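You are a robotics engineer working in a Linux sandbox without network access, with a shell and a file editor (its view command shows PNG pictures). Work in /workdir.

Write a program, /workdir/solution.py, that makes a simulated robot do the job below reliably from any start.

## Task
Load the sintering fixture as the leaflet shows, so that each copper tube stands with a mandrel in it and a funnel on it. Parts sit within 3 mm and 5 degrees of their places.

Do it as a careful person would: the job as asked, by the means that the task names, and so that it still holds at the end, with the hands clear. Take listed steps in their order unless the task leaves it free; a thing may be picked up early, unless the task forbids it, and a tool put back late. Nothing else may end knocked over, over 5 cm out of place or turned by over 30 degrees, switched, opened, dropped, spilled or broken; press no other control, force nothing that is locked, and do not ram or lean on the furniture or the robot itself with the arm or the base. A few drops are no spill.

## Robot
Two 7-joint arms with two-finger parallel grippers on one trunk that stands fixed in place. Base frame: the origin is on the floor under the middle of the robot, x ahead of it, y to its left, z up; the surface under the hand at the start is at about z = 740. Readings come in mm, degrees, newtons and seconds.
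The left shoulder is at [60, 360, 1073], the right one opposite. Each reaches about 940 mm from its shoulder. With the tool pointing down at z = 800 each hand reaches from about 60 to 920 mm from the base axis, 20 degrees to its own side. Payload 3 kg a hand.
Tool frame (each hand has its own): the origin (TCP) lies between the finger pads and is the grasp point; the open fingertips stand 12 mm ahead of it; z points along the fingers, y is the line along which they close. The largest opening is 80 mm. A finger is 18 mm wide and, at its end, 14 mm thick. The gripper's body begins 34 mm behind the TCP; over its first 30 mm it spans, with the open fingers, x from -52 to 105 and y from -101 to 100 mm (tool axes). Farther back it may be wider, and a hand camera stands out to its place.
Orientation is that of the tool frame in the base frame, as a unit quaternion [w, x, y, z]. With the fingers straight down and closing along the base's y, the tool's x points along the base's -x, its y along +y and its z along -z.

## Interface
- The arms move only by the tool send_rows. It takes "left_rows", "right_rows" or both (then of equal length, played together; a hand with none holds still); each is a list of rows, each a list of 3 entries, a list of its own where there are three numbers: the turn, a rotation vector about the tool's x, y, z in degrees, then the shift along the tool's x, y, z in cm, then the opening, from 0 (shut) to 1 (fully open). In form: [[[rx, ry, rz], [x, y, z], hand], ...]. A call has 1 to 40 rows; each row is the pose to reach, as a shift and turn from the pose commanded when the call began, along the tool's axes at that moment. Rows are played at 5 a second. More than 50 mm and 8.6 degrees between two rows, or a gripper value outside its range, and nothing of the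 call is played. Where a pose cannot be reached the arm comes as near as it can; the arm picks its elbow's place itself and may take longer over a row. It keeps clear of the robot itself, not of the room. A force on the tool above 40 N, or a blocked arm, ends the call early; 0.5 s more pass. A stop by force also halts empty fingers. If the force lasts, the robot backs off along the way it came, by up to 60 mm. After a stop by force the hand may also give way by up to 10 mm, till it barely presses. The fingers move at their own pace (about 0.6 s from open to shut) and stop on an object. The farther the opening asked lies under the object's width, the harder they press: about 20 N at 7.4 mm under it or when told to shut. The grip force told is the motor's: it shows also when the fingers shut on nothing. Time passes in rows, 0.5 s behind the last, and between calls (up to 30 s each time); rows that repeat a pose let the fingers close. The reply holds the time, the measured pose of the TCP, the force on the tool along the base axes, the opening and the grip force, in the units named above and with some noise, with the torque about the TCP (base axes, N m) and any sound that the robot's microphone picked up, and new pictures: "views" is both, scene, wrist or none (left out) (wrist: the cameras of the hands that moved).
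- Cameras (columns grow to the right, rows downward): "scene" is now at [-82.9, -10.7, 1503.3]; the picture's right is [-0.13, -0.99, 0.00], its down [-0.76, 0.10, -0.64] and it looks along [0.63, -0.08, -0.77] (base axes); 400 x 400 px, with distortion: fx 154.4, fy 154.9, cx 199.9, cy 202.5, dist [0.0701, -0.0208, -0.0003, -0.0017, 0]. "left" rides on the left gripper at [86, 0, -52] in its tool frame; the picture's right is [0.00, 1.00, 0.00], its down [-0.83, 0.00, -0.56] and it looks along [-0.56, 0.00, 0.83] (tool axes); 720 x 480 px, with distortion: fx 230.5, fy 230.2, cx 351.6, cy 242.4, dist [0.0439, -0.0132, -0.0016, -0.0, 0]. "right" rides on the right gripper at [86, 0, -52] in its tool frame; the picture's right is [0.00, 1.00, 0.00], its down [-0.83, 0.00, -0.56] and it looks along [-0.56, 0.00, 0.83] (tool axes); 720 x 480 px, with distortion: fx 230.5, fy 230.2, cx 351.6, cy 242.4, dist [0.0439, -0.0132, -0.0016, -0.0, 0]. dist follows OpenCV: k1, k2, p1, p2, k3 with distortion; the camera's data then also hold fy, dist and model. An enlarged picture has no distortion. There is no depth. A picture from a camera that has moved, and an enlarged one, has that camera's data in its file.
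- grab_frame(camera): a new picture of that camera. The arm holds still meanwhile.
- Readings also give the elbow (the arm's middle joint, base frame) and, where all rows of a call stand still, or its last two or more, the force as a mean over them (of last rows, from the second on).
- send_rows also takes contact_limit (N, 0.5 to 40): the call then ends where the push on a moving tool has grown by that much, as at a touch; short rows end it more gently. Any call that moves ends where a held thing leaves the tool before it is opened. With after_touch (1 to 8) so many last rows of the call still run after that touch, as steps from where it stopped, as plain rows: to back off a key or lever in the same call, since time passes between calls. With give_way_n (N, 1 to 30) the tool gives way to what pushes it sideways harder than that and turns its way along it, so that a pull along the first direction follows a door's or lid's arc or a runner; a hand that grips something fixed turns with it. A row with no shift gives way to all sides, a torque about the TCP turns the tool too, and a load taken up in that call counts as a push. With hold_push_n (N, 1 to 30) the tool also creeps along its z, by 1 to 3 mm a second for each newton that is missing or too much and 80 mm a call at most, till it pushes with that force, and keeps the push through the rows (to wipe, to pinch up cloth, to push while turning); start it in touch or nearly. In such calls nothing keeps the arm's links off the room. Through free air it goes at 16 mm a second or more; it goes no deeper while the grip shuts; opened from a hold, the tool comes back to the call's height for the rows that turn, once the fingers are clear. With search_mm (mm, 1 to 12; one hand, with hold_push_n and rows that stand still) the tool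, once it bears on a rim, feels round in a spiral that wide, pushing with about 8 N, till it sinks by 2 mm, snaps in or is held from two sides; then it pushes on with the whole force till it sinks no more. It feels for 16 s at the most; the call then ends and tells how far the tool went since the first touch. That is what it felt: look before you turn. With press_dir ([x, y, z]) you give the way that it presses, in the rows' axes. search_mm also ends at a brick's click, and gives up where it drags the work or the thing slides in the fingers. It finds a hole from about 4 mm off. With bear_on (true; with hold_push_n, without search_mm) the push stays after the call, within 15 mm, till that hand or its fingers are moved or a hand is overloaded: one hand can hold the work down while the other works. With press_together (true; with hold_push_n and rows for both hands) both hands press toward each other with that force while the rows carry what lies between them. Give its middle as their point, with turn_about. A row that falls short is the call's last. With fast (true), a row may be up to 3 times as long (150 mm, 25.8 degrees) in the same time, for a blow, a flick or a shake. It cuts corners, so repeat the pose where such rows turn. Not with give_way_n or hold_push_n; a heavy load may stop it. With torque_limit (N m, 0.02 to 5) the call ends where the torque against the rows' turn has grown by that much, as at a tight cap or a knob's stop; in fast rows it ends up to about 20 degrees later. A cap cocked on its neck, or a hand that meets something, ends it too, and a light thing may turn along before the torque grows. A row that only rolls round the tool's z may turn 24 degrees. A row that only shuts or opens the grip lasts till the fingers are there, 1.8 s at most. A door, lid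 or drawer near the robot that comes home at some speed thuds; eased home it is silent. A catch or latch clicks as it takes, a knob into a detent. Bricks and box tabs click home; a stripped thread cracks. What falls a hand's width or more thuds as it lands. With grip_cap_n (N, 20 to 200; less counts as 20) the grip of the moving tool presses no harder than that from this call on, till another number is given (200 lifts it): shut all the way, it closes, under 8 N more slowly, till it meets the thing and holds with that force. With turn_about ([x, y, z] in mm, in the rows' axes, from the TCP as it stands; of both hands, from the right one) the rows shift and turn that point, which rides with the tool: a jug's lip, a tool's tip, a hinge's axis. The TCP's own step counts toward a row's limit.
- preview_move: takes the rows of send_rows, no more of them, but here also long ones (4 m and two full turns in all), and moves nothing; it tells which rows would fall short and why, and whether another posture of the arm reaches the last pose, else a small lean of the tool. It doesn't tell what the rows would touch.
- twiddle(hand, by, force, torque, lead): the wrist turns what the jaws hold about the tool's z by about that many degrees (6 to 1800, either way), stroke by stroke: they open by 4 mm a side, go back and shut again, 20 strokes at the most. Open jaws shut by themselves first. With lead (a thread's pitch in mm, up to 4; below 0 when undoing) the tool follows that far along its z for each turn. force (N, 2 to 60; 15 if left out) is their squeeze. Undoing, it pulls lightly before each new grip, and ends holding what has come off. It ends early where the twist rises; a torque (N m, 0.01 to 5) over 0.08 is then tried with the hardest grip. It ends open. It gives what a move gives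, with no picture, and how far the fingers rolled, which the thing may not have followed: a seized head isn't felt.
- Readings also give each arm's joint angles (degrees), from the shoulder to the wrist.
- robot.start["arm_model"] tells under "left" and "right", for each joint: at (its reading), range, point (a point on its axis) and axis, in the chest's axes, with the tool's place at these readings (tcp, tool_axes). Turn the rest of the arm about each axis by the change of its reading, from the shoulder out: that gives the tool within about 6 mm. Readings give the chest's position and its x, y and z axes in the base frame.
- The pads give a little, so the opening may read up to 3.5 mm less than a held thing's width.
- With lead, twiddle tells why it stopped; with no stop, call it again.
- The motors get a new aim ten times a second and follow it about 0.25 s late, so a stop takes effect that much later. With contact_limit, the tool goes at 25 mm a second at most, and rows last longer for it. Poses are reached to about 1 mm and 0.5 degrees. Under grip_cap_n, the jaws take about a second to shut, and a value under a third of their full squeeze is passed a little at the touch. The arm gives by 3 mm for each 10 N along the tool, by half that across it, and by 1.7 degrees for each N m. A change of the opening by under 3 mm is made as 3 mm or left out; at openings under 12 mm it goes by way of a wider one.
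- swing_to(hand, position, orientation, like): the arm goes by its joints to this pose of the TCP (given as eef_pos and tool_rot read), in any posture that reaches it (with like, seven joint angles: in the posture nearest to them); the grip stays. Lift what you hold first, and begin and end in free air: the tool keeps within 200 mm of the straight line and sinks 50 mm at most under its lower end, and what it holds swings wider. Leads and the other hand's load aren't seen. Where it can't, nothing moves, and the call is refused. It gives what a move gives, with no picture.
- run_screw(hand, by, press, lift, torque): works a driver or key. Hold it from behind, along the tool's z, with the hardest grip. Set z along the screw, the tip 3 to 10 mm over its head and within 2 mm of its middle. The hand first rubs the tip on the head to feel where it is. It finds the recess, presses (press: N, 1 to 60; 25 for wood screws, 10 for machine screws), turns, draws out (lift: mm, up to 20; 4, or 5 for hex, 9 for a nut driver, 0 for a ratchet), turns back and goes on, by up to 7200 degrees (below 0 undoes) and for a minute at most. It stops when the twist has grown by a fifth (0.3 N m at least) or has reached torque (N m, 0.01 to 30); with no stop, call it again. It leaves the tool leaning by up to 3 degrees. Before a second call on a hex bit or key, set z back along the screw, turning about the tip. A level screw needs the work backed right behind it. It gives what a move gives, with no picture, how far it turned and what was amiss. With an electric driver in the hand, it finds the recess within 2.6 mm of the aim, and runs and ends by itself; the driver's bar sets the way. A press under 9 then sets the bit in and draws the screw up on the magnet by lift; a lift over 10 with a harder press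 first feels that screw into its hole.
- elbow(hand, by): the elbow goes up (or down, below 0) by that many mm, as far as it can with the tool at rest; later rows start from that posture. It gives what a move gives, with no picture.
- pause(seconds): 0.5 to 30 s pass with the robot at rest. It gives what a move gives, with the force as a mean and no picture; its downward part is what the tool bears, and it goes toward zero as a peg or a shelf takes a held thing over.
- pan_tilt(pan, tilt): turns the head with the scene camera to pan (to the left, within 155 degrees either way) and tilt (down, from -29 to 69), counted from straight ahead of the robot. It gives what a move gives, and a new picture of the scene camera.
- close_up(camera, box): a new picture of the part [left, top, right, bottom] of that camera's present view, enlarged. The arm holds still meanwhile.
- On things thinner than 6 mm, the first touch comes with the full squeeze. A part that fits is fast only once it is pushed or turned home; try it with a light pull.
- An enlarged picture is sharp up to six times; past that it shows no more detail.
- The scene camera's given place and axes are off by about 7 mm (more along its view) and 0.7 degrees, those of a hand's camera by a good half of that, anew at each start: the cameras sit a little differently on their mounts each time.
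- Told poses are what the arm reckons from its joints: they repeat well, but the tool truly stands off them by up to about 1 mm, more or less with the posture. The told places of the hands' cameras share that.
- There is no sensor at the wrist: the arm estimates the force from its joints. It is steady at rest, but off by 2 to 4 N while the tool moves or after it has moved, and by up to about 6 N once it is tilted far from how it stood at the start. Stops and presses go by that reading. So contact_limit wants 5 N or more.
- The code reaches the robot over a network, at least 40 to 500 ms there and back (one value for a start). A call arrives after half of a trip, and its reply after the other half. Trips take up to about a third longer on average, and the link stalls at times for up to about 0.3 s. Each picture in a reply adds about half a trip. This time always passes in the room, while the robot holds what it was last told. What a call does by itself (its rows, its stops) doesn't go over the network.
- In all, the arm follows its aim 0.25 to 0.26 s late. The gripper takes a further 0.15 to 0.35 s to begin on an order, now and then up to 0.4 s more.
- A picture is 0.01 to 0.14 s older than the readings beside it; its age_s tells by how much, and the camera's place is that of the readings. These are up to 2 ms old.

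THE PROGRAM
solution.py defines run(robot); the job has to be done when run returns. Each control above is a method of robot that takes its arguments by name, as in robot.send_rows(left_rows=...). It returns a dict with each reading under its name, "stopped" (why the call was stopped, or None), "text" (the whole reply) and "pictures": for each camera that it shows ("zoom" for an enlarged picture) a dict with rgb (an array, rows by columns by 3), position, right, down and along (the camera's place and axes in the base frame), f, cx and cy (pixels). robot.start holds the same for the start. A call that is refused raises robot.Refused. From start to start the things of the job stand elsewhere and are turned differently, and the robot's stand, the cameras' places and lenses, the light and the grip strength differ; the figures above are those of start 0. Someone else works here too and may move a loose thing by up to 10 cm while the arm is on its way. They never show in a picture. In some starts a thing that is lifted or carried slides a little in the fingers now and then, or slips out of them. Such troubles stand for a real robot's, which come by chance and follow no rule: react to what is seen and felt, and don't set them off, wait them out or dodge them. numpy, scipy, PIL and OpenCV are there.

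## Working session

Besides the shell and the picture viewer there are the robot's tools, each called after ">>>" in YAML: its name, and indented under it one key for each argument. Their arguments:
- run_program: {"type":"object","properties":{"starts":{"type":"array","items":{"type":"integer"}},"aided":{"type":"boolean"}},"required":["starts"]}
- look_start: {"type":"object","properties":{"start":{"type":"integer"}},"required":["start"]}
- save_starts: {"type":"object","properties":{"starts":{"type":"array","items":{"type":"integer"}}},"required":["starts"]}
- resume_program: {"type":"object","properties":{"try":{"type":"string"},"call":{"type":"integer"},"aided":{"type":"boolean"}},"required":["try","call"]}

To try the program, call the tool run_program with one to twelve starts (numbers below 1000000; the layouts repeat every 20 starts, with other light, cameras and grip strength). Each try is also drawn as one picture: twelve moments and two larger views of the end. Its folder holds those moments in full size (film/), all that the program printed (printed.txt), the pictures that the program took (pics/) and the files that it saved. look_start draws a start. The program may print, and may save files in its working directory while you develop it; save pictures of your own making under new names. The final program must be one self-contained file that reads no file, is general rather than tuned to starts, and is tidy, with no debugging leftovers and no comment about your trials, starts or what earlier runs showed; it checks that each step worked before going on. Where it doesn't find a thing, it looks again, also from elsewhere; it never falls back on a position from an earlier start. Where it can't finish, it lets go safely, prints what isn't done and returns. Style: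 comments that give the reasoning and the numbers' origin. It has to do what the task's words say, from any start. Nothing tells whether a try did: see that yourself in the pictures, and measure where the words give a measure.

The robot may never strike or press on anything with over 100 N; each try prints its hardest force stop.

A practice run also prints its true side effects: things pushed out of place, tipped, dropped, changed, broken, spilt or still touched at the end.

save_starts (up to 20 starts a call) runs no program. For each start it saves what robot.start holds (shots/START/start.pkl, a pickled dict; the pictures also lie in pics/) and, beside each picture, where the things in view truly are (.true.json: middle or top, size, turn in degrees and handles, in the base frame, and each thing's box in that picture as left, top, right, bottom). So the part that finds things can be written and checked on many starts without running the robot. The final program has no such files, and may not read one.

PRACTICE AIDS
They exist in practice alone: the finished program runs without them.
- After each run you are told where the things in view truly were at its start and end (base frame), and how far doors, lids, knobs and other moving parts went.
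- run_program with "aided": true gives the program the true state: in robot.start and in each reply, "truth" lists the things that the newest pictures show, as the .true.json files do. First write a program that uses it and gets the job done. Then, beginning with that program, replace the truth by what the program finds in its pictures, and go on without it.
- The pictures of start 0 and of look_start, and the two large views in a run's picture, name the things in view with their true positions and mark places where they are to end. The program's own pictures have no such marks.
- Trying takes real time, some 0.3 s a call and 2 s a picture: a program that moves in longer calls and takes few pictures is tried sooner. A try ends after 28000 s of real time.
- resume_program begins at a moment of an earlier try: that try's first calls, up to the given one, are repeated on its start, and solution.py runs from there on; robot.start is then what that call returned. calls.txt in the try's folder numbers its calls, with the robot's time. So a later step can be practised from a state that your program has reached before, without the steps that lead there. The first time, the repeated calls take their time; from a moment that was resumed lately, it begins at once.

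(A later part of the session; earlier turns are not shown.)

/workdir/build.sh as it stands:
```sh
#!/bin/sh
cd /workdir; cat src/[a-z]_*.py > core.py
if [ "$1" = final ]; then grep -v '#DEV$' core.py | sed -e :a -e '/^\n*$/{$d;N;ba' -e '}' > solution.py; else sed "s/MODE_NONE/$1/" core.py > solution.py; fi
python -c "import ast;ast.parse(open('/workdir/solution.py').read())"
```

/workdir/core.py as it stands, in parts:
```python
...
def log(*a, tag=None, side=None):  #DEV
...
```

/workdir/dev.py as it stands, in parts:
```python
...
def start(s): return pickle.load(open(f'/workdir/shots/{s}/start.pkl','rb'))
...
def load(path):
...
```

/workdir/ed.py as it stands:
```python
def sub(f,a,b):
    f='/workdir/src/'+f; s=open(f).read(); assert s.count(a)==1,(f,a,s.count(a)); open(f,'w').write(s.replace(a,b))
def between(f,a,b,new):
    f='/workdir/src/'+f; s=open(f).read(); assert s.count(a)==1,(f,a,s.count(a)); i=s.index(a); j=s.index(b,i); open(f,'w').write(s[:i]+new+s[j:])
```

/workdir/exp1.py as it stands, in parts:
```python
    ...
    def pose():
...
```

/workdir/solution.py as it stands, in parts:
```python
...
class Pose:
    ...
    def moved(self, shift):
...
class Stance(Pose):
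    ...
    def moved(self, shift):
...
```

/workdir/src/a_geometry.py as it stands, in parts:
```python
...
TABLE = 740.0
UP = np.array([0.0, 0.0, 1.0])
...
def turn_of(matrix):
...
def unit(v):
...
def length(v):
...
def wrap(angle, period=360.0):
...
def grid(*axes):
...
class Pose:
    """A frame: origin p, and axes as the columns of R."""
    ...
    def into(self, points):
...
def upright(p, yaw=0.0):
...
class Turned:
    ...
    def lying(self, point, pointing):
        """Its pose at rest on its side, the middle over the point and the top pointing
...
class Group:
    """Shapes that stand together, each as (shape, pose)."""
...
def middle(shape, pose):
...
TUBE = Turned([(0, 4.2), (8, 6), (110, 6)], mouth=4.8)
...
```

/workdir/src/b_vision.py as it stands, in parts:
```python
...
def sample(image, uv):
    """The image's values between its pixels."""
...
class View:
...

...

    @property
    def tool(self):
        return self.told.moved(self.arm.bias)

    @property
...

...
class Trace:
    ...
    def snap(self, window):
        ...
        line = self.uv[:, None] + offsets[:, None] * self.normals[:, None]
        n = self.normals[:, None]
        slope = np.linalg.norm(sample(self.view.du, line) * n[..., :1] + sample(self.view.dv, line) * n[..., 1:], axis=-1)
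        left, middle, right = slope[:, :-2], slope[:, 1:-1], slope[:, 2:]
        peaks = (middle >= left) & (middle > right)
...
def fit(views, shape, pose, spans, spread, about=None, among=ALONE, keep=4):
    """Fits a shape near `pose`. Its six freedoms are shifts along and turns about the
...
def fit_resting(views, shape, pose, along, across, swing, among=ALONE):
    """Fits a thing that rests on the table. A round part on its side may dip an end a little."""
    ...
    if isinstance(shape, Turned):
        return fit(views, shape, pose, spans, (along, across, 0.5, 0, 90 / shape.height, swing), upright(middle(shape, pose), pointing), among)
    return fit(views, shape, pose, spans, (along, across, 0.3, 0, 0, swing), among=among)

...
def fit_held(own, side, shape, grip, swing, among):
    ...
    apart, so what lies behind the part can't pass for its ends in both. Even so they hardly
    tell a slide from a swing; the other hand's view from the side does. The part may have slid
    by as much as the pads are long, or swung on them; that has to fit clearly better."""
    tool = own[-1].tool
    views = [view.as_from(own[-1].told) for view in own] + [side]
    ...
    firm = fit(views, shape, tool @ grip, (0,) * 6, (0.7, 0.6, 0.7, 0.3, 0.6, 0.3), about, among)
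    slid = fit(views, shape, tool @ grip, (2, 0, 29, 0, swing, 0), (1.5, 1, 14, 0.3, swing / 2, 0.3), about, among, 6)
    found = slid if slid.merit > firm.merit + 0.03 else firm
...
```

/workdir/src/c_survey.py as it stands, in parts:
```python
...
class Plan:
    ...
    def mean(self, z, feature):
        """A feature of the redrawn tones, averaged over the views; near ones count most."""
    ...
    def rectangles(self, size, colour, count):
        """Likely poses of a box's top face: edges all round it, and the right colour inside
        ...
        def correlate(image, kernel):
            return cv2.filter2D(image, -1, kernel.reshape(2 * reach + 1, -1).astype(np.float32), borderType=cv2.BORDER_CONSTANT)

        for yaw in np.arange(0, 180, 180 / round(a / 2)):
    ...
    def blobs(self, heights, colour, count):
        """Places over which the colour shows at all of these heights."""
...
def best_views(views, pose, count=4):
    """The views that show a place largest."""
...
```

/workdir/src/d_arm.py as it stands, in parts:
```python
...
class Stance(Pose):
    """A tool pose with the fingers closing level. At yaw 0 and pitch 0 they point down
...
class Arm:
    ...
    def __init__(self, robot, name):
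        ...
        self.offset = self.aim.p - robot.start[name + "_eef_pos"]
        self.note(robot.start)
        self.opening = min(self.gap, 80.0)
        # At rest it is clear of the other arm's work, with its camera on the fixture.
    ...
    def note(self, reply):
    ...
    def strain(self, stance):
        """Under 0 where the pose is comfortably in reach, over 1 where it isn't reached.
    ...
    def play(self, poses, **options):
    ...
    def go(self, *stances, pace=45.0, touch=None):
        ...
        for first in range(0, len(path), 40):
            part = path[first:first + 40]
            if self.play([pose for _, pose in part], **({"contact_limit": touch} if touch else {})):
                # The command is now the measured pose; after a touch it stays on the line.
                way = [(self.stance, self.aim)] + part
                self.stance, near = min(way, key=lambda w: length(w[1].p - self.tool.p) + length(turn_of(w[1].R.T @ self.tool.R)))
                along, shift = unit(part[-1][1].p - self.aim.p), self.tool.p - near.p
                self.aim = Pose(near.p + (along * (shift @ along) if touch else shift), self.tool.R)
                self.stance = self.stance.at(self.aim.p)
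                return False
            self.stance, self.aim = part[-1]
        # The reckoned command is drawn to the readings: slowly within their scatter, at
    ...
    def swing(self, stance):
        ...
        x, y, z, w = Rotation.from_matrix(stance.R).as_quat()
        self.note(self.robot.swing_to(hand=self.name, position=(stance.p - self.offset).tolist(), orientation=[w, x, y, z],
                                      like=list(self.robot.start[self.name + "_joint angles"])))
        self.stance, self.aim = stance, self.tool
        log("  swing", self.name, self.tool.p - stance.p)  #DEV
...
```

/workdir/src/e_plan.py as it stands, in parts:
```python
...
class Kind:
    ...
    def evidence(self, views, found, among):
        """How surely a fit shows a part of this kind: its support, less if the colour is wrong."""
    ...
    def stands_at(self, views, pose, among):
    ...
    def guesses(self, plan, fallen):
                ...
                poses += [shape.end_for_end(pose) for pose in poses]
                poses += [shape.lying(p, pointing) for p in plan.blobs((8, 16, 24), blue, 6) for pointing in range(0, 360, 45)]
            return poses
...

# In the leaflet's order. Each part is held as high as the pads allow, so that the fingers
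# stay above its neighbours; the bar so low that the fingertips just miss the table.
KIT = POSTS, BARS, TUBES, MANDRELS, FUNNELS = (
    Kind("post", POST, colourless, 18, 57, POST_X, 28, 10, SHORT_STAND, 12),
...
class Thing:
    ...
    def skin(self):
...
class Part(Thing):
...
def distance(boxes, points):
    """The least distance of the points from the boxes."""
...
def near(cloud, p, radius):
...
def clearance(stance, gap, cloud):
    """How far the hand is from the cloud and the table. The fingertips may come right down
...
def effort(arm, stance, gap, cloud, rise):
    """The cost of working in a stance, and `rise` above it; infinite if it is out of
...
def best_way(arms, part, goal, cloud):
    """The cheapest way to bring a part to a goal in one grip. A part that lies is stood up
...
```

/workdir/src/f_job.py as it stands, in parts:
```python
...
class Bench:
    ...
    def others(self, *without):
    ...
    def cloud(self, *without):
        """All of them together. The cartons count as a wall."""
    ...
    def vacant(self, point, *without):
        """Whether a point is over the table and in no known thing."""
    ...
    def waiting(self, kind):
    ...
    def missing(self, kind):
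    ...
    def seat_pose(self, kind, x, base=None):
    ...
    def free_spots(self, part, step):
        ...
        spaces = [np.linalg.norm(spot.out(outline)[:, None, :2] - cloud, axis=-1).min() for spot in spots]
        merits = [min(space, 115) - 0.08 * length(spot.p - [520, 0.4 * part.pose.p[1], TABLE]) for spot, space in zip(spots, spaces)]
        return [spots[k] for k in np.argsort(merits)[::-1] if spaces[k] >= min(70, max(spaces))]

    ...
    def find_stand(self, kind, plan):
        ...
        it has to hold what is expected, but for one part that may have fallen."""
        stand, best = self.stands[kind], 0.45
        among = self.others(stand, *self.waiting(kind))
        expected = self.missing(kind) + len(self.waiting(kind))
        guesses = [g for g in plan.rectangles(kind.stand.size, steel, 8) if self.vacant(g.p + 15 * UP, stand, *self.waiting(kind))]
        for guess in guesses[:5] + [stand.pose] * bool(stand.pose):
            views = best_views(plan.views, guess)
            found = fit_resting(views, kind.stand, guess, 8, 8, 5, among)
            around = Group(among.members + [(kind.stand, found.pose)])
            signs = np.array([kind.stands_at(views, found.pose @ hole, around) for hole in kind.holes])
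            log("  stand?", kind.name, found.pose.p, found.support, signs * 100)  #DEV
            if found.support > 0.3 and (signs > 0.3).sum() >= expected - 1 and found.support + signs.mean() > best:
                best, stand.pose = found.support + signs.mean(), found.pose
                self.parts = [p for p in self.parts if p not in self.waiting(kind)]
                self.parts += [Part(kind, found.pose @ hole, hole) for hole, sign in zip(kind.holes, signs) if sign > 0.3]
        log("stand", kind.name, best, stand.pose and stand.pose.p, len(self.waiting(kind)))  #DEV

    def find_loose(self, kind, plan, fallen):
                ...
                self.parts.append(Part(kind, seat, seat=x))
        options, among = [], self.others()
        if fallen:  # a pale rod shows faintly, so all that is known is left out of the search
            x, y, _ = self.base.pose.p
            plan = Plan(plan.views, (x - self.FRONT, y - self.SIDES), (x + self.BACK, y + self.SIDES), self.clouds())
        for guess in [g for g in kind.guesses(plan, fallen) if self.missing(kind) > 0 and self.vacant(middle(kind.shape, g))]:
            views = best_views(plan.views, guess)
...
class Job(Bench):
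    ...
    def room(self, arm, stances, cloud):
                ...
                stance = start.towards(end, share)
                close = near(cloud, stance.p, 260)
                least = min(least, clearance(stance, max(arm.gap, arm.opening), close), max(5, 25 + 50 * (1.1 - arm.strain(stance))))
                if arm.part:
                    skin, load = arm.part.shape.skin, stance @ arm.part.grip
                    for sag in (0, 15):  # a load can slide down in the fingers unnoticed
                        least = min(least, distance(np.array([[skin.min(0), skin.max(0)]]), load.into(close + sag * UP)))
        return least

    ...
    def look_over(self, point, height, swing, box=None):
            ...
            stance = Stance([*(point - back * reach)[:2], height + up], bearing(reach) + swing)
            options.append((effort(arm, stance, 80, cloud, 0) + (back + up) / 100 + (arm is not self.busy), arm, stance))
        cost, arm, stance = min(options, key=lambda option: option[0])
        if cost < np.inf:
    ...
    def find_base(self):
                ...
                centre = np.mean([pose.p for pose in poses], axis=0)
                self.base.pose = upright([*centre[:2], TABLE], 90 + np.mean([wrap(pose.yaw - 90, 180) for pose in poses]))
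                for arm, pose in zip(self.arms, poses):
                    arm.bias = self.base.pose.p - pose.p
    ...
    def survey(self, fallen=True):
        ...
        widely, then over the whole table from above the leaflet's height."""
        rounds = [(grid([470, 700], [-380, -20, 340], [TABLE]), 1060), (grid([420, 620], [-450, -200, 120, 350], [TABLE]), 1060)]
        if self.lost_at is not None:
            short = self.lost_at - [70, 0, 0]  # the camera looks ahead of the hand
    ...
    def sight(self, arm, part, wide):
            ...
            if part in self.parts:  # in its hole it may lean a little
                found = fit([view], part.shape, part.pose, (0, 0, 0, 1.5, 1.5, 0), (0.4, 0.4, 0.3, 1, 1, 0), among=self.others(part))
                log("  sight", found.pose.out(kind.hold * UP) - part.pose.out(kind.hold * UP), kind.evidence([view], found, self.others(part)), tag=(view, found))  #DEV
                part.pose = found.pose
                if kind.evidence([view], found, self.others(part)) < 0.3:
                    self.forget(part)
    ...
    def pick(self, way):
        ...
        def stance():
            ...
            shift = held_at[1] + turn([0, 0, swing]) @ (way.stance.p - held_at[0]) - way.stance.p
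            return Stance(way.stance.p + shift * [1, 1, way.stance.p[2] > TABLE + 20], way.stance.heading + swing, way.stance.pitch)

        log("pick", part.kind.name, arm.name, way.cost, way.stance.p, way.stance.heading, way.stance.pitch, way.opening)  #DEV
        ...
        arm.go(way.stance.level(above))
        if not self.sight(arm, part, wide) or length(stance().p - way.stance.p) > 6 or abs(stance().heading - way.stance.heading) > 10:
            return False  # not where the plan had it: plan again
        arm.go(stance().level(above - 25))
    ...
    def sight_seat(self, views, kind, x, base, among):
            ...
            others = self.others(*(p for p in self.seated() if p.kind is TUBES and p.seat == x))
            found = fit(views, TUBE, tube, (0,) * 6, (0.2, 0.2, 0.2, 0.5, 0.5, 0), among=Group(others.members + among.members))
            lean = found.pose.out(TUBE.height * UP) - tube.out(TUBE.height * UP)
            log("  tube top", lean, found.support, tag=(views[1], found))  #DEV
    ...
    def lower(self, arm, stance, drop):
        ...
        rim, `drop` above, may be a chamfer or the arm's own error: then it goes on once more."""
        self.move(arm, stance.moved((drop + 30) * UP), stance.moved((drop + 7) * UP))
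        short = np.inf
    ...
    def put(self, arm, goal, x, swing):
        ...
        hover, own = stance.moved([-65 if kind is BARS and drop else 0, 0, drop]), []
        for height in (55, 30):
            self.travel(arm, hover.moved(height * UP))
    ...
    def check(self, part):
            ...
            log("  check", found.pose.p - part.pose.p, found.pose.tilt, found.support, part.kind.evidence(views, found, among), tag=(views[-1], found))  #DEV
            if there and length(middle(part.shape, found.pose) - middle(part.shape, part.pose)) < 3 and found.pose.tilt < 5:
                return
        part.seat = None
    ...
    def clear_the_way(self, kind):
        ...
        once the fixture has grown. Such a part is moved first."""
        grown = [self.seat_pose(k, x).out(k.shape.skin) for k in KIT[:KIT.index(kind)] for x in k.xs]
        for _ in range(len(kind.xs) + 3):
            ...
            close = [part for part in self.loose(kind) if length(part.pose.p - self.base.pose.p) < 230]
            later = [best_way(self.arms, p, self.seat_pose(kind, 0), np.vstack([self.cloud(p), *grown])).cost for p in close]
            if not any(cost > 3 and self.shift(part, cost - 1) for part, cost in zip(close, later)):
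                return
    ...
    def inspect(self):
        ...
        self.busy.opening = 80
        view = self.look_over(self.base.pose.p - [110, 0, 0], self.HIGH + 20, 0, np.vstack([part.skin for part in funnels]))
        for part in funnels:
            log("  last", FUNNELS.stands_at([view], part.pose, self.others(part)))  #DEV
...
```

```bash
cd /workdir && cp -r src src_v2a && python - <<'EOF'
from ed import *
sub('b_vision.py','''        n = self.normals[:, None]
        slope = np.linalg.norm(sample(self.view.du, line) * n[..., :1] + sample(self.view.dv, line) * n[..., 1:], axis=-1)
''','''        nu, nv = self.normals.T[..., None, None]
        slope = np.linalg.norm(sample(self.view.du, line) * nu + sample(self.view.dv, line) * nv, axis=-1)
''')
sub('b_vision.py','''        return fit(views, shape, pose, spans, (along, across, 0.5, 0, 90 / shape.height, swing), upright(middle(shape, pose), pointing), among)
''','''        about = upright(middle(shape, pose), pointing)
        return fit(views, shape, pose, spans, (along, across, 0.5, 0, 90 / shape.height, swing), about, among)
''')
sub('c_survey.py','''            return cv2.filter2D(image, -1, kernel.reshape(2 * reach + 1, -1).astype(np.float32), borderType=cv2.BORDER_CONSTANT)
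''','''            kernel = kernel.reshape(2 * reach + 1, -1).astype(np.float32)
            return cv2.filter2D(image, -1, kernel, borderType=cv2.BORDER_CONSTANT)
''')
sub('d_arm.py','''                way = [(self.stance, self.aim)] + part
                self.stance, near = min(way, key=lambda w: length(w[1].p - self.tool.p) + length(turn_of(w[1].R.T @ self.tool.R)))
                along, shift = unit(part[-1][1].p - self.aim.p), self.tool.p - near.p
                self.aim = Pose(near.p + (along * (shift @ along) if touch else shift), self.tool.R)
''','''                self.stance, last = min([(self.stance, self.aim)] + leg, key=lambda row: row[1].apart(self.tool))
                along, shift = unit(leg[-1][1].p - self.aim.p), self.tool.p - last.p
                self.aim = Pose(last.p + (along * (shift @ along) if touch else shift), self.tool.R)
''')
sub('d_arm.py','''            part = path[first:first + 40]
            if self.play([pose for _, pose in part],''','''            leg = path[first:first + 40]
            if self.play([pose for _, pose in leg],''')
sub('d_arm.py','self.stance, self.aim = part[-1]','self.stance, self.aim = leg[-1]')
sub('a_geometry.py','''    @property
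    def yaw(self):''','''    def apart(self, other):
        """The distance from another pose, a degree counting as a mm."""
        return length(self.p - other.p) + length(turn_of(self.R.T @ other.R))

    @property
    def yaw(self):''')
sub('d_arm.py','''        self.note(self.robot.swing_to(hand=self.name, position=(stance.p - self.offset).tolist(), orientation=[w, x, y, z],
                                      like=list(self.robot.start[self.name + "_joint angles"])))
''','''        self.note(self.robot.swing_to(hand=self.name, position=(stance.p - self.offset).tolist(),
                                      orientation=[w, x, y, z], like=self.first_posture))
''')
sub('d_arm.py','''        self.note(robot.start)
''','''        self.first_posture = list(robot.start[name + "_joint angles"])
        self.note(robot.start)
''')
between('e_plan.py','''                poses += [shape.lying(p, pointing) for p''','''

# In the leaflet's order''','''                places = plan.blobs((8, 16, 24), blue, 6)
                poses += [shape.lying(p, pointing) for p in places for pointing in range(0, 360, 45)]
            return poses
        if not fallen:
            return []
        # From above, a rod's thickest stretch is a narrow rectangle.
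        places = plan.rectangles((np.ptp(shape.thickest), 2 * shape.radius, shape.radius), self.colour, 6)
        return [shape.lying(pose.p, pose.yaw + flip) for pose in places for flip in (0, 180)]
''')
sub('f_job.py','''        merits = [min(space, 115) - 0.08 * length(spot.p - [520, 0.4 * part.pose.p[1], TABLE]) for spot, space in zip(spots, spaces)]
''','''        handy = [520, 0.4 * part.pose.p[1], TABLE]
        merits = [min(space, 115) - 0.08 * length(spot.p - handy) for spot, space in zip(spots, spaces)]
''')
between('f_job.py','''        stand, best = self.stands[kind], 0.45''','''        log("stand", kind.name''','''        stand, best = self.stands[kind], 0.45
        members = stand, *self.waiting(kind)
        among, expected = self.others(*members), self.missing(kind) + len(self.waiting(kind))
        guesses = [g for g in plan.rectangles(kind.stand.size, steel, 8) if self.vacant(g.p + 15 * UP, *members)]
        for guess in guesses[:5] + [stand.pose] * bool(stand.pose):
            views = best_views(plan.views, guess)
            found = fit_resting(views, kind.stand, guess, 8, 8, 5, among)
            around = Group(among.members + [(kind.stand, found.pose)])
            signs = np.array([kind.stands_at(views, found.pose @ hole, around) for hole in kind.holes])
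            filled = list(itertools.compress(kind.holes, signs > 0.3))
            log("  stand?", kind.name, found.pose.p, found.support, signs * 100)  #DEV
            if found.support > 0.3 and len(filled) >= expected - 1 and found.support + signs.mean() > best:
                best, stand.pose = found.support + signs.mean(), found.pose
                self.parts = [p for p in self.parts if p not in self.waiting(kind)]
                self.parts += [Part(kind, found.pose @ hole, hole) for hole in filled]
''')
sub('f_job.py','''        options, among = [], self.others()
''','''        if self.missing(kind) <= 0:
            return
        options, among = [], self.others()
''')
sub('f_job.py','''if self.missing(kind) > 0 and self.vacant(middle(kind.shape, g))]:''','''if self.vacant(middle(kind.shape, g))]:''')
sub('f_job.py','''                close = near(cloud, stance.p, 260)
                least = min(least, clearance(stance, max(arm.gap, arm.opening), close), max(5, 25 + 50 * (1.1 - arm.strain(stance))))
''','''                close, ease = near(cloud, stance.p, 260), max(5, 80 - 50 * arm.strain(stance))
                least = min(least, clearance(stance, max(arm.gap, arm.opening), close), ease)
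''')
sub('f_job.py','''                    for sag in (0, 15):  # a load can slide down in the fingers unnoticed
                        least = min(least, distance(np.array([[skin.min(0), skin.max(0)]]), load.into(close + sag * UP)))
''','''                    box = np.array([[skin.min(0), skin.max(0)]])
                    for sag in (0, 15):  # a load can slide down in the fingers unnoticed
                        least = min(least, distance(box, load.into(close + sag * UP)))
''')
sub('f_job.py','''            options.append((effort(arm, stance, 80, cloud, 0) + (back + up) / 100 + (arm is not self.busy), arm, stance))
''','''            cost = effort(arm, stance, 80, cloud, 0) + (back + up) / 100 + (arm is not self.busy)
            options.append((cost, arm, stance))
''')
sub('f_job.py','''                self.base.pose = upright([*centre[:2], TABLE], 90 + np.mean([wrap(pose.yaw - 90, 180) for pose in poses]))
''','''                yaw = 90 + np.mean([wrap(pose.yaw - 90, 180) for pose in poses])
                self.base.pose = upright([*centre[:2], TABLE], yaw)
''')
sub('f_job.py','''1060), (grid([420, 620]''','''1060),
                  (grid([420, 620]''')
sub('f_job.py','''                found = fit([view], part.shape, part.pose, (0, 0, 0, 1.5, 1.5, 0), (0.4, 0.4, 0.3, 1, 1, 0), among=self.others(part))
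''','''                among = self.others(part)
                found = fit([view], part.shape, part.pose, (0, 0, 0, 1.5, 1.5, 0), (0.4, 0.4, 0.3, 1, 1, 0), None, among)
''')
sub('f_job.py','''if kind.evidence([view], found, self.others(part)) < 0.3:''','''if kind.evidence([view], found, among) < 0.3:''')
sub('f_job.py','''            return Stance(way.stance.p + shift * [1, 1, way.stance.p[2] > TABLE + 20], way.stance.heading + swing, way.stance.pitch)
''','''            shift[2] *= way.stance.p[2] > TABLE + 20  # down there the table sets the height
            return Stance(way.stance.p + shift, way.stance.heading + swing, way.stance.pitch)
''')
sub('f_job.py','''        if not self.sight(arm, part, wide) or length(stance().p - way.stance.p) > 6 or abs(stance().heading - way.stance.heading) > 10:
''','''        if not self.sight(arm, part, wide) or stance().apart(way.stance) > 10:
''')
sub('f_job.py','''            found = fit(views, TUBE, tube, (0,) * 6, (0.2, 0.2, 0.2, 0.5, 0.5, 0), among=Group(others.members + among.members))
''','''            others.members += among.members
            found = fit(views, TUBE, tube, (0,) * 6, (0.2, 0.2, 0.2, 0.5, 0.5, 0), among=others)
''')
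sub('f_job.py','''            if there and length(middle(part.shape, found.pose) - middle(part.shape, part.pose)) < 3 and found.pose.tilt < 5:
''','''            off = length(middle(part.shape, found.pose) - middle(part.shape, part.pose))
            if there and off < 3 and found.pose.tilt < 5:  # the task's own limits
''')
sub('f_job.py','''            later = [best_way(self.arms, p, self.seat_pose(kind, 0), np.vstack([self.cloud(p), *grown])).cost for p in close]
''','''            later = [best_way(self.arms, p, seat, np.vstack([self.cloud(p), *grown])).cost for p in close]
''')
sub('f_job.py','''        grown = [self.seat_pose(k, x)''','''        seat = self.seat_pose(kind, 0)
        grown = [self.seat_pose(k, x)''')
sub('f_job.py','''        view = self.look_over(self.base.pose.p - [110, 0, 0], self.HIGH + 20, 0, np.vstack([part.skin for part in funnels]))
''','''        box = np.vstack([part.skin for part in funnels])
        view = self.look_over(self.base.pose.p - [110, 0, 0], self.HIGH + 20, 0, box)
''')
EOF
sh build.sh final;  awk 'length>120 {print NR": "$0}' solution.py; python - <<'EOF'
import ast,re,collections
s=open('/workdir/solution.py').read(); t=ast.parse(s); names=collections.Counter(re.findall(r'[A-Za-z_]\w*',s))
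for n in ast.walk(t):
    if isinstance(n,(ast.FunctionDef,ast.ClassDef)) and names[n.name]<2: print('unused',n.name)
    if isinstance(n,ast.Name) and isinstance(n.ctx,ast.Store) and names[n.id]<2: print('unused var',n.id)
    if isinstance(n,ast.Attribute) and isinstance(n.ctx,ast.Store) and names[n.attr]<2: print('unused attr',n.attr)
    if isinstance(n,ast.FunctionDef):
        used={m.id for m in ast.walk(n) if isinstance(m,ast.Name) and isinstance(m.ctx,ast.Load)}
        for a in n.args.args:
            if a.arg not in used and a.arg!='self': print('unused arg',n.name,a.arg)
        for m in ast.walk(n):
            if isinstance(m,ast.Name) and isinstance(m.ctx,ast.Store) and m.id not in used and m.id!='_': print('unused local',n.name,m.id)
EOF
```

```text
1464:                 found = fit([view], part.shape, part.pose, (0, 0, 0, 1.5, 1.5, 0), (0.4, 0.4, 0.3, 1, 1, 0), None, among)
unused __matmul__
unused arg outline eye
unused __lt__
```

```bash
cd /workdir && python - <<'EOF'
from ed import *
sub('f_job.py','''                among = self.others(part)
                found = fit([view], part.shape, part.pose, (0, 0, 0, 1.5, 1.5, 0), (0.4, 0.4, 0.3, 1, 1, 0), None, among)
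''','''                among, spread = self.others(part), (0.4, 0.4, 0.3, 1, 1, 0)
                found = fit([view], part.shape, part.pose, (0, 0, 0, 1.5, 1.5, 0), spread, among=among)
''')
sub('f_job.py','apart(way.stance) > 10','apart(way.stance) > 8')
EOF
sh build.sh
```

```text
(no output)
```

>>> run_program:
  starts: [56,57,58,59,60,62]

```text
start 56: the program ran to its end; ended at 628 s after 330 calls; force stops 0; side effects: none; picture: runs/047_start56/film.png
truly, at the start (base frame, mm): ceramic post middle [540.0, 385.0, 792.0], turned -72.0 degrees; ceramic post middle [554.0, 344.0, 792.0], turned -72.0 degrees; guide bar middle [507.0, 159.0, 746.0], turned -141.0 degrees; swaged tube middle [734.0, 350.0, 801.0], turned -115.0 degrees; swaged tube middle [716.0, 310.0, 801.0], turned -115.0 degrees; swaged tube middle [697.0, 270.0, 801.0], turned -115.0 degrees; steel mandrel middle [594.0, -102.0, 813.0], turned -59.0 degrees; steel mandrel middle [617.0, -140.0, 813.0], turned -59.0 degrees; steel mandrel middle [640.0, -177.0, 813.0], turned -59.0 degrees; powder funnel middle [733.0, -17.0, 765.0], turned 0.0 degrees; powder funnel middle [504.0, -354.0, 765.0], turned 39.0 degrees; powder funnel middle [772.0, -161.0, 765.0], turned 129.0 degrees; post stand middle [547.0, 365.0, 755.0], turned -72.0 degrees; tube stand middle [716.0, 310.0, 755.0], turned -115.0 degrees
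truly, at the end (base frame, mm): ceramic post middle [660.0, 145.0, 791.0], turned -87.0 degrees; ceramic post middle [660.0, -45.0, 791.0], turned -146.0 degrees; guide bar middle [660.0, 50.0, 819.0], turned -90.0 degrees; swaged tube middle [660.0, 50.0, 803.0], turned -159.0 degrees; swaged tube middle [660.0, 98.0, 803.0], turned -160.0 degrees; swaged tube middle [660.0, 2.0, 803.0], turned -131.0 degrees; steel mandrel middle [659.0, 98.0, 823.0], turned -41.0 degrees; steel mandrel middle [660.0, 2.0, 824.0], turned -45.0 degrees; steel mandrel middle [660.0, 50.0, 823.0], turned -13.0 degrees; powder funnel middle [660.0, 98.0, 850.0], turned -105.0 degrees; powder funnel middle [661.0, 2.0, 850.0], turned 114.0 degrees; powder funnel middle [660.0, 50.0, 850.0], turned 174.0 degrees; post stand middle [547.0, 365.0, 755.0], turned -72.0 degrees
The fixture is loaded.

start 57: the program ran to its end; ended at 600 s after 322 calls; force stops 0; side effects: none; picture: runs/047_start57/film.png
truly, at the start (base frame, mm): ceramic post middle [616.0, 248.0, 792.0], turned -95.0 degrees; ceramic post middle [612.0, 204.0, 792.0], turned -95.0 degrees; guide bar middle [574.0, 41.0, 746.0], turned -116.0 degrees; swaged tube middle [723.0, 243.0, 801.0], turned -60.0 degrees; swaged tube middle [745.0, 204.0, 801.0], turned -60.0 degrees; swaged tube middle [767.0, 166.0, 801.0], turned -60.0 degrees; steel mandrel middle [681.0, -253.0, 813.0], turned -80.0 degrees; steel mandrel middle [689.0, -296.0, 813.0], turned -80.0 degrees; steel mandrel middle [697.0, -339.0, 813.0], turned -80.0 degrees; powder funnel middle [511.0, -118.0, 765.0], turned 160.0 degrees; powder funnel middle [530.0, -371.0, 765.0], turned 33.0 degrees; powder funnel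 middle [581.0, -111.0, 765.0], turned -21.0 degrees; post stand middle [614.0, 226.0, 755.0], turned -95.0 degrees; mandrel stand middle [689.0, -296.0, 755.0], turned -80.0 degrees; tube stand middle [745.0, 204.0, 755.0], turned -60.0 degrees
truly, at the end (base frame, mm): ceramic post middle [710.0, 95.0, 791.0], turned -64.0 degrees; ceramic post middle [710.0, -95.0, 791.0], turned -50.0 degrees; guide bar middle [710.0, 0.0, 819.0], turned -90.0 degrees; swaged tube middle [710.0, 0.0, 803.0], turned -75.0 degrees; swaged tube middle [710.0, -48.0, 803.0], turned -45.0 degrees; swaged tube middle [710.0, 48.0, 803.0], turned -60.0 degrees; steel mandrel middle [710.0, 0.0, 824.0], turned -68.0 degrees; steel mandrel middle [711.0, 48.0, 823.0], turned -139.0 degrees; steel mandrel middle [709.0, -49.0, 823.0], turned -64.0 degrees; powder funnel middle [711.0, 0.0, 850.0], turned 145.0 degrees; powder funnel middle [710.0, 48.0, 850.0], turned -72.0 degrees; powder funnel middle [710.0, -49.0, 850.0], turned -7.0 degrees
The fixture is loaded.

start 58: the program ran to its end; ended at 600 s after 316 calls; force stops 0; side effects: none; picture: runs/047_start58/film.png
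truly, at the start (base frame, mm): ceramic post middle [635.0, 301.0, 792.0], turned -93.0 degrees; ceramic post middle [633.0, 258.0, 792.0], turned -93.0 degrees; guide bar middle [542.0, 117.0, 746.0], turned -37.0 degrees; swaged tube middle [748.0, 296.0, 801.0], turned -75.0 degrees; swaged tube middle [760.0, 253.0, 801.0], turned -75.0 degrees; swaged tube middle [771.0, 211.0, 801.0], turned -75.0 degrees; steel mandrel middle [631.0, -246.0, 813.0], turned -75.0 degrees; steel mandrel middle [643.0, -289.0, 813.0], turned -75.0 degrees; steel mandrel middle [654.0, -331.0, 813.0], turned -75.0 degrees; powder funnel middle [624.0, -175.0, 765.0], turned 28.0 degrees; powder funnel middle [600.0, -94.0, 765.0], turned 69.0 degrees; powder funnel middle [532.0, -126.0, 765.0], turned -156.0 degrees; mandrel stand middle [643.0, -289.0, 755.0], turned -75.0 degrees; post stand middle [634.0, 280.0, 755.0], turned -93.0 degrees; tube stand middle [760.0, 253.0, 755.0], turned -75.0 degrees
truly, at the end (base frame, mm): ceramic post middle [710.0, -145.0, 791.0], turned -3.0 degrees; ceramic post middle [710.0, 45.0, 791.0], turned -94.0 degrees; guide bar middle [710.0, -50.0, 819.0], turned -90.0 degrees; swaged tube middle [710.0, -50.0, 803.0], turned -60.0 degrees; swaged tube middle [710.0, -98.0, 803.0], turned -30.0 degrees; swaged tube middle [710.0, -2.0, 803.0], turned -90.0 degrees; steel mandrel middle [710.0, -99.0, 823.0], turned -74.0 degrees; steel mandrel middle [709.0, -51.0, 823.0], turned -30.0 degrees; steel mandrel middle [709.0, -3.0, 824.0], turned -15.0 degrees; powder funnel middle [709.0, -50.0, 850.0], turned 28.0 degrees; powder funnel middle [710.0, -99.0, 850.0], turned 84.0 degrees; powder funnel middle [709.0, -3.0, 850.0],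 turned -170.0 degrees
The fixture is loaded.

start 59: the program ran to its end; ended at 536 s after 319 calls; force stops 0; side effects: none; picture: runs/047_start59/film.png
truly, at the start (base frame, mm): ceramic post middle [608.0, 300.0, 792.0], turned -89.0 degrees; ceramic post middle [609.0, 256.0, 792.0], turned -89.0 degrees; guide bar middle [504.0, -223.0, 746.0], turned -96.0 degrees; swaged tube middle [745.0, 307.0, 801.0], turned -59.0 degrees; swaged tube middle [767.0, 269.0, 801.0], turned -59.0 degrees; swaged tube middle [790.0, 231.0, 801.0], turned -59.0 degrees; steel mandrel middle [743.0, -235.0, 813.0], turned -127.0 degrees; steel mandrel middle [717.0, -270.0, 813.0], turned -127.0 degrees; steel mandrel middle [690.0, -305.0, 813.0], turned -127.0 degrees; powder funnel middle [599.0, 2.0, 765.0], turned 158.0 degrees; powder funnel middle [527.0, 85.0, 765.0], turned -171.0 degrees; powder funnel middle [610.0, -162.0, 765.0], turned -141.0 degrees; post stand middle [609.0, 278.0, 755.0], turned -89.0 degrees; tube stand middle [767.0, 269.0, 755.0], turned -59.0 degrees; mandrel stand middle [717.0, -270.0, 755.0], turned -127.0 degrees
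truly, at the end (base frame, mm): ceramic post middle [710.0, -95.0, 791.0], turned -13.0 degrees; ceramic post middle [710.0, 95.0, 791.0], turned -90.0 degrees; guide bar middle [710.0, 0.0, 819.0], turned -90.0 degrees; swaged tube middle [710.0, 0.0, 803.0], turned -89.0 degrees; swaged tube middle [710.0, -48.0, 803.0], turned -45.0 degrees; swaged tube middle [710.0, 48.0, 803.0], turned -75.0 degrees; steel mandrel middle [710.0, 48.0, 823.0], turned -172.0 degrees; steel mandrel middle [710.0, 0.0, 823.0], turned -116.0 degrees; steel mandrel middle [711.0, -48.0, 824.0], turned -109.0 degrees; powder funnel middle [710.0, 48.0, 850.0], turned 128.0 degrees; powder funnel middle [710.0, 0.0, 850.0], turned -171.0 degrees; powder funnel middle [711.0, -49.0, 850.0], turned -96.0 degrees
The fixture is loaded.

start 60: the program ran to its end; ended at 562 s after 308 calls; force stops 0; side effects: none; picture: runs/047_start60/film.png
truly, at the start (base frame, mm): ceramic post middle [459.0, 247.0, 792.0], turned -61.0 degrees; ceramic post middle [481.0, 209.0, 792.0], turned -61.0 degrees; guide bar middle [446.0, 21.0, 746.0], turned -93.0 degrees; swaged tube middle [581.0, 294.0, 801.0], turned -90.0 degrees; swaged tube middle [582.0, 250.0, 801.0], turned -90.0 degrees; swaged tube middle [582.0, 206.0, 801.0], turned -90.0 degrees; steel mandrel middle [487.0, -218.0, 813.0], turned -83.0 degrees; steel mandrel middle [493.0, -261.0, 813.0], turned -83.0 degrees; steel mandrel middle [498.0, -305.0, 813.0], turned -83.0 degrees; powder funnel middle [385.0, -179.0, 765.0], turned 0.0 degrees; powder funnel middle [551.0, -445.0, 765.0], turned 131.0 degrees; powder funnel middle [383.0, -349.0, 765.0], turned 141.0 degrees; tube stand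 middle [582.0, 250.0, 755.0], turned -90.0 degrees; post stand middle [470.0, 228.0, 755.0], turned -61.0 degrees; mandrel stand middle [493.0, -261.0, 755.0], turned -83.0 degrees; graphite carton middle [935.0, 450.0, 795.0], turned -93.0 degrees
truly, at the end (base frame, mm): ceramic post middle [610.0, -145.0, 791.0], turned -120.0 degrees; ceramic post middle [610.0, 45.0, 791.0], turned -79.0 degrees; guide bar middle [610.0, -50.0, 819.0], turned -90.0 degrees; swaged tube middle [610.0, -98.0, 803.0], turned -119.0 degrees; swaged tube middle [610.0, -50.0, 803.0], turned -90.0 degrees; swaged tube middle [610.0, -2.0, 803.0], turned -90.0 degrees; steel mandrel middle [611.0, -98.0, 823.0], turned -68.0 degrees; steel mandrel middle [610.0, -2.0, 823.0], turned -81.0 degrees; steel mandrel middle [611.0, -50.0, 823.0], turned -51.0 degrees; powder funnel middle [609.0, -2.0, 850.0], turned 15.0 degrees; powder funnel middle [611.0, -50.0, 850.0], turned -154.0 degrees; powder funnel middle [610.0, -97.0, 850.0], turned 138.0 degrees; mandrel stand middle [493.0, -261.0, 755.0], turned -83.0 degrees
The fixture is loaded.

start 62: the program ran to its end; ended at 616 s after 314 calls; force stops 0; side effects: none; picture: runs/047_start62/film.png
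truly, at the start (base frame, mm): ceramic post middle [521.0, 178.0, 792.0], turned -84.0 degrees; ceramic post middle [525.0, 134.0, 792.0], turned -84.0 degrees; guide bar middle [530.0, -261.0, 746.0], turned 94.0 degrees; swaged tube middle [693.0, 117.0, 801.0], turned -78.0 degrees; swaged tube middle [702.0, 74.0, 801.0], turned -78.0 degrees; swaged tube middle [711.0, 32.0, 801.0], turned -78.0 degrees; steel mandrel middle [638.0, -401.0, 813.0], turned -93.0 degrees; steel mandrel middle [636.0, -444.0, 813.0], turned -93.0 degrees; steel mandrel middle [634.0, -488.0, 813.0], turned -93.0 degrees; powder funnel middle [466.0, 18.0, 765.0], turned -68.0 degrees; powder funnel middle [718.0, -442.0, 765.0], turned 136.0 degrees; powder funnel middle [436.0, -288.0, 765.0], turned -34.0 degrees; post stand middle [523.0, 156.0, 755.0], turned -84.0 degrees; tube stand middle [702.0, 75.0, 755.0], turned -78.0 degrees; mandrel stand middle [636.0, -444.0, 755.0], turned -93.0 degrees
truly, at the end (base frame, mm): ceramic post middle [660.0, -245.0, 791.0], turned -130.0 degrees; ceramic post middle [660.0, -55.0, 791.0], turned -99.0 degrees; guide bar middle [660.0, -150.0, 819.0], turned 90.0 degrees; swaged tube middle [660.0, -102.0, 803.0], turned -105.0 degrees; swaged tube middle [660.0, -150.0, 803.0], turned -30.0 degrees; swaged tube middle [660.0, -198.0, 803.0], turned -31.0 degrees; steel mandrel middle [661.0, -199.0, 823.0], turned -79.0 degrees; steel mandrel middle [661.0, -151.0, 824.0], turned -33.0 degrees; steel mandrel middle [660.0, -103.0, 823.0], turned -33.0 degrees; powder funnel middle [661.0, -151.0, 850.0], turned -52.0 degrees; powder funnel middle [660.0, -198.0, 850.0], turned -180.0 degrees; powder funnel middle [660.0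, -102.0, 850.0], turned -94.0 degrees; mandrel stand middle [636.0, -444.0, 755.0], turned -93.0 degrees
The fixture is loaded.
```

```bash
cd /workdir && python an.py 047 | cut -c1-125
```

```text
== 047_start56 ['330', '628']
    46  shift funnel 2.00 2.23 [445.5 -70.3 740.0] 0.00
  guid 126  hand SLID [-0.2 0.1 -4.9] 0.71 [-0.1 0.1 -5.0] 0.71 [71.4 73.6 67.5]
  min sight 0.59 steady 0.71 seat 0.62 hand 0.67 side 0.48 check 0.68 last 0.79
== 047_start57 ['322', '600']
  funn 268  sight [-6.9 -12.8 -0.0] 0.00 0.06 0.02
  funn 274  found funnel [491.9 -181.9 764.8] 0.00 0.43
  min sight 0.02 steady 0.59 seat 0.55 hand 0.62 side 0.35 check 0.68 last 0.77
== 047_start58 ['316', '600']
  post  59  stand tube 1.12 [759.8 253.0 739.9] 3
  min sight 0.57 steady 0.46 seat 0.54 hand 0.56 side 0.27 check 0.56 last 0.65
== 047_start59 ['319', '536']
  mand 199  STOP right [716.8 -269.2 911.1] stopped in row 5 (right hand): the held thing left the tool; the commanded pose i
  mand 199  SLIPPED [716.8 -269.2 911.1] [-0.4 0.7 45.0] 0.00 []
  mand 207  stand mandrel 1.28 [716.8 -269.7 740.0] 2
  min sight 0.72 steady 0.71 seat 0.65 hand 0.66 side 0.45 check 0.69 last 0.76
== 047_start60 ['308', '562']
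  post  62  down 14.83 [-0.1 0.3 14.8] [0.4 0.5 0.1]
  post  80  hand SLID [0.3 -0.0 -0.4] 0.23 [0.0 -0.3 -28.4] 0.63 [63.8 63.3 61.8]
  min sight 0.69 steady 0.62 seat 0.62 hand 0.63 side 0.61 check 0.69 last 0.73
== 047_start62 ['314', '615']
    46  shift guide bar 4.38 2.74 [485.9 -511.3 740.0] 0.00
  tube 155  STOP left [694.4 116.7 887.2] stopped in row 5 (left hand): the held thing left the tool; the commanded pose is n
  tube 155  SLIPPED [694.4 116.7 887.2] [1.3 -0.4 43.8] 0.00 []
  tube 163  stand tube 1.03 [702.0 73.8 740.2] 1
  min sight 0.69 steady 0.67 seat 0.59 hand 0.67 side 0.47 check 0.67 last 0.73
```

```bash
cd /workdir && python - <<'EOF'
from ed import *
sub('b_vision.py','(2, 0, 29, 0, swing, 0)','(2, 0, 34, 0, swing, 0)')
sub('b_vision.py','''The part may have slid
    by as much as the pads are long, or swung on them; that has to fit clearly better."""''','''The part may have
    swung on the pads, or slid till the fingertips hold its very end (34 mm, for a post); that
    has to fit clearly better."""''')
sub('f_job.py','for height in (55, 30):','for height in (61, 36):')
sub('f_job.py','stance.moved((drop + 30) * UP), stance.moved((drop + 7) * UP))','stance.moved((drop + 36) * UP), stance.moved((drop + 7) * UP))')
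EOF
sh build.sh; grep -n -A6 "^def fit_held" solution.py
```

```text
577:def fit_held(own, side, shape, grip, swing, among):
578-    """A held part's pose in the tool, and the fit. The hand's own views were taken a little
579-    apart, so what lies behind the part can't pass for its ends in both. Even so they hardly
580-    tell a slide from a swing; the other hand's view from the side does. The part may have
581-    swung on the pads, or slid till the fingertips hold its very end (34 mm, for a post); that
582-    has to fit clearly better."""
583-    tool = own[-1].tool
```

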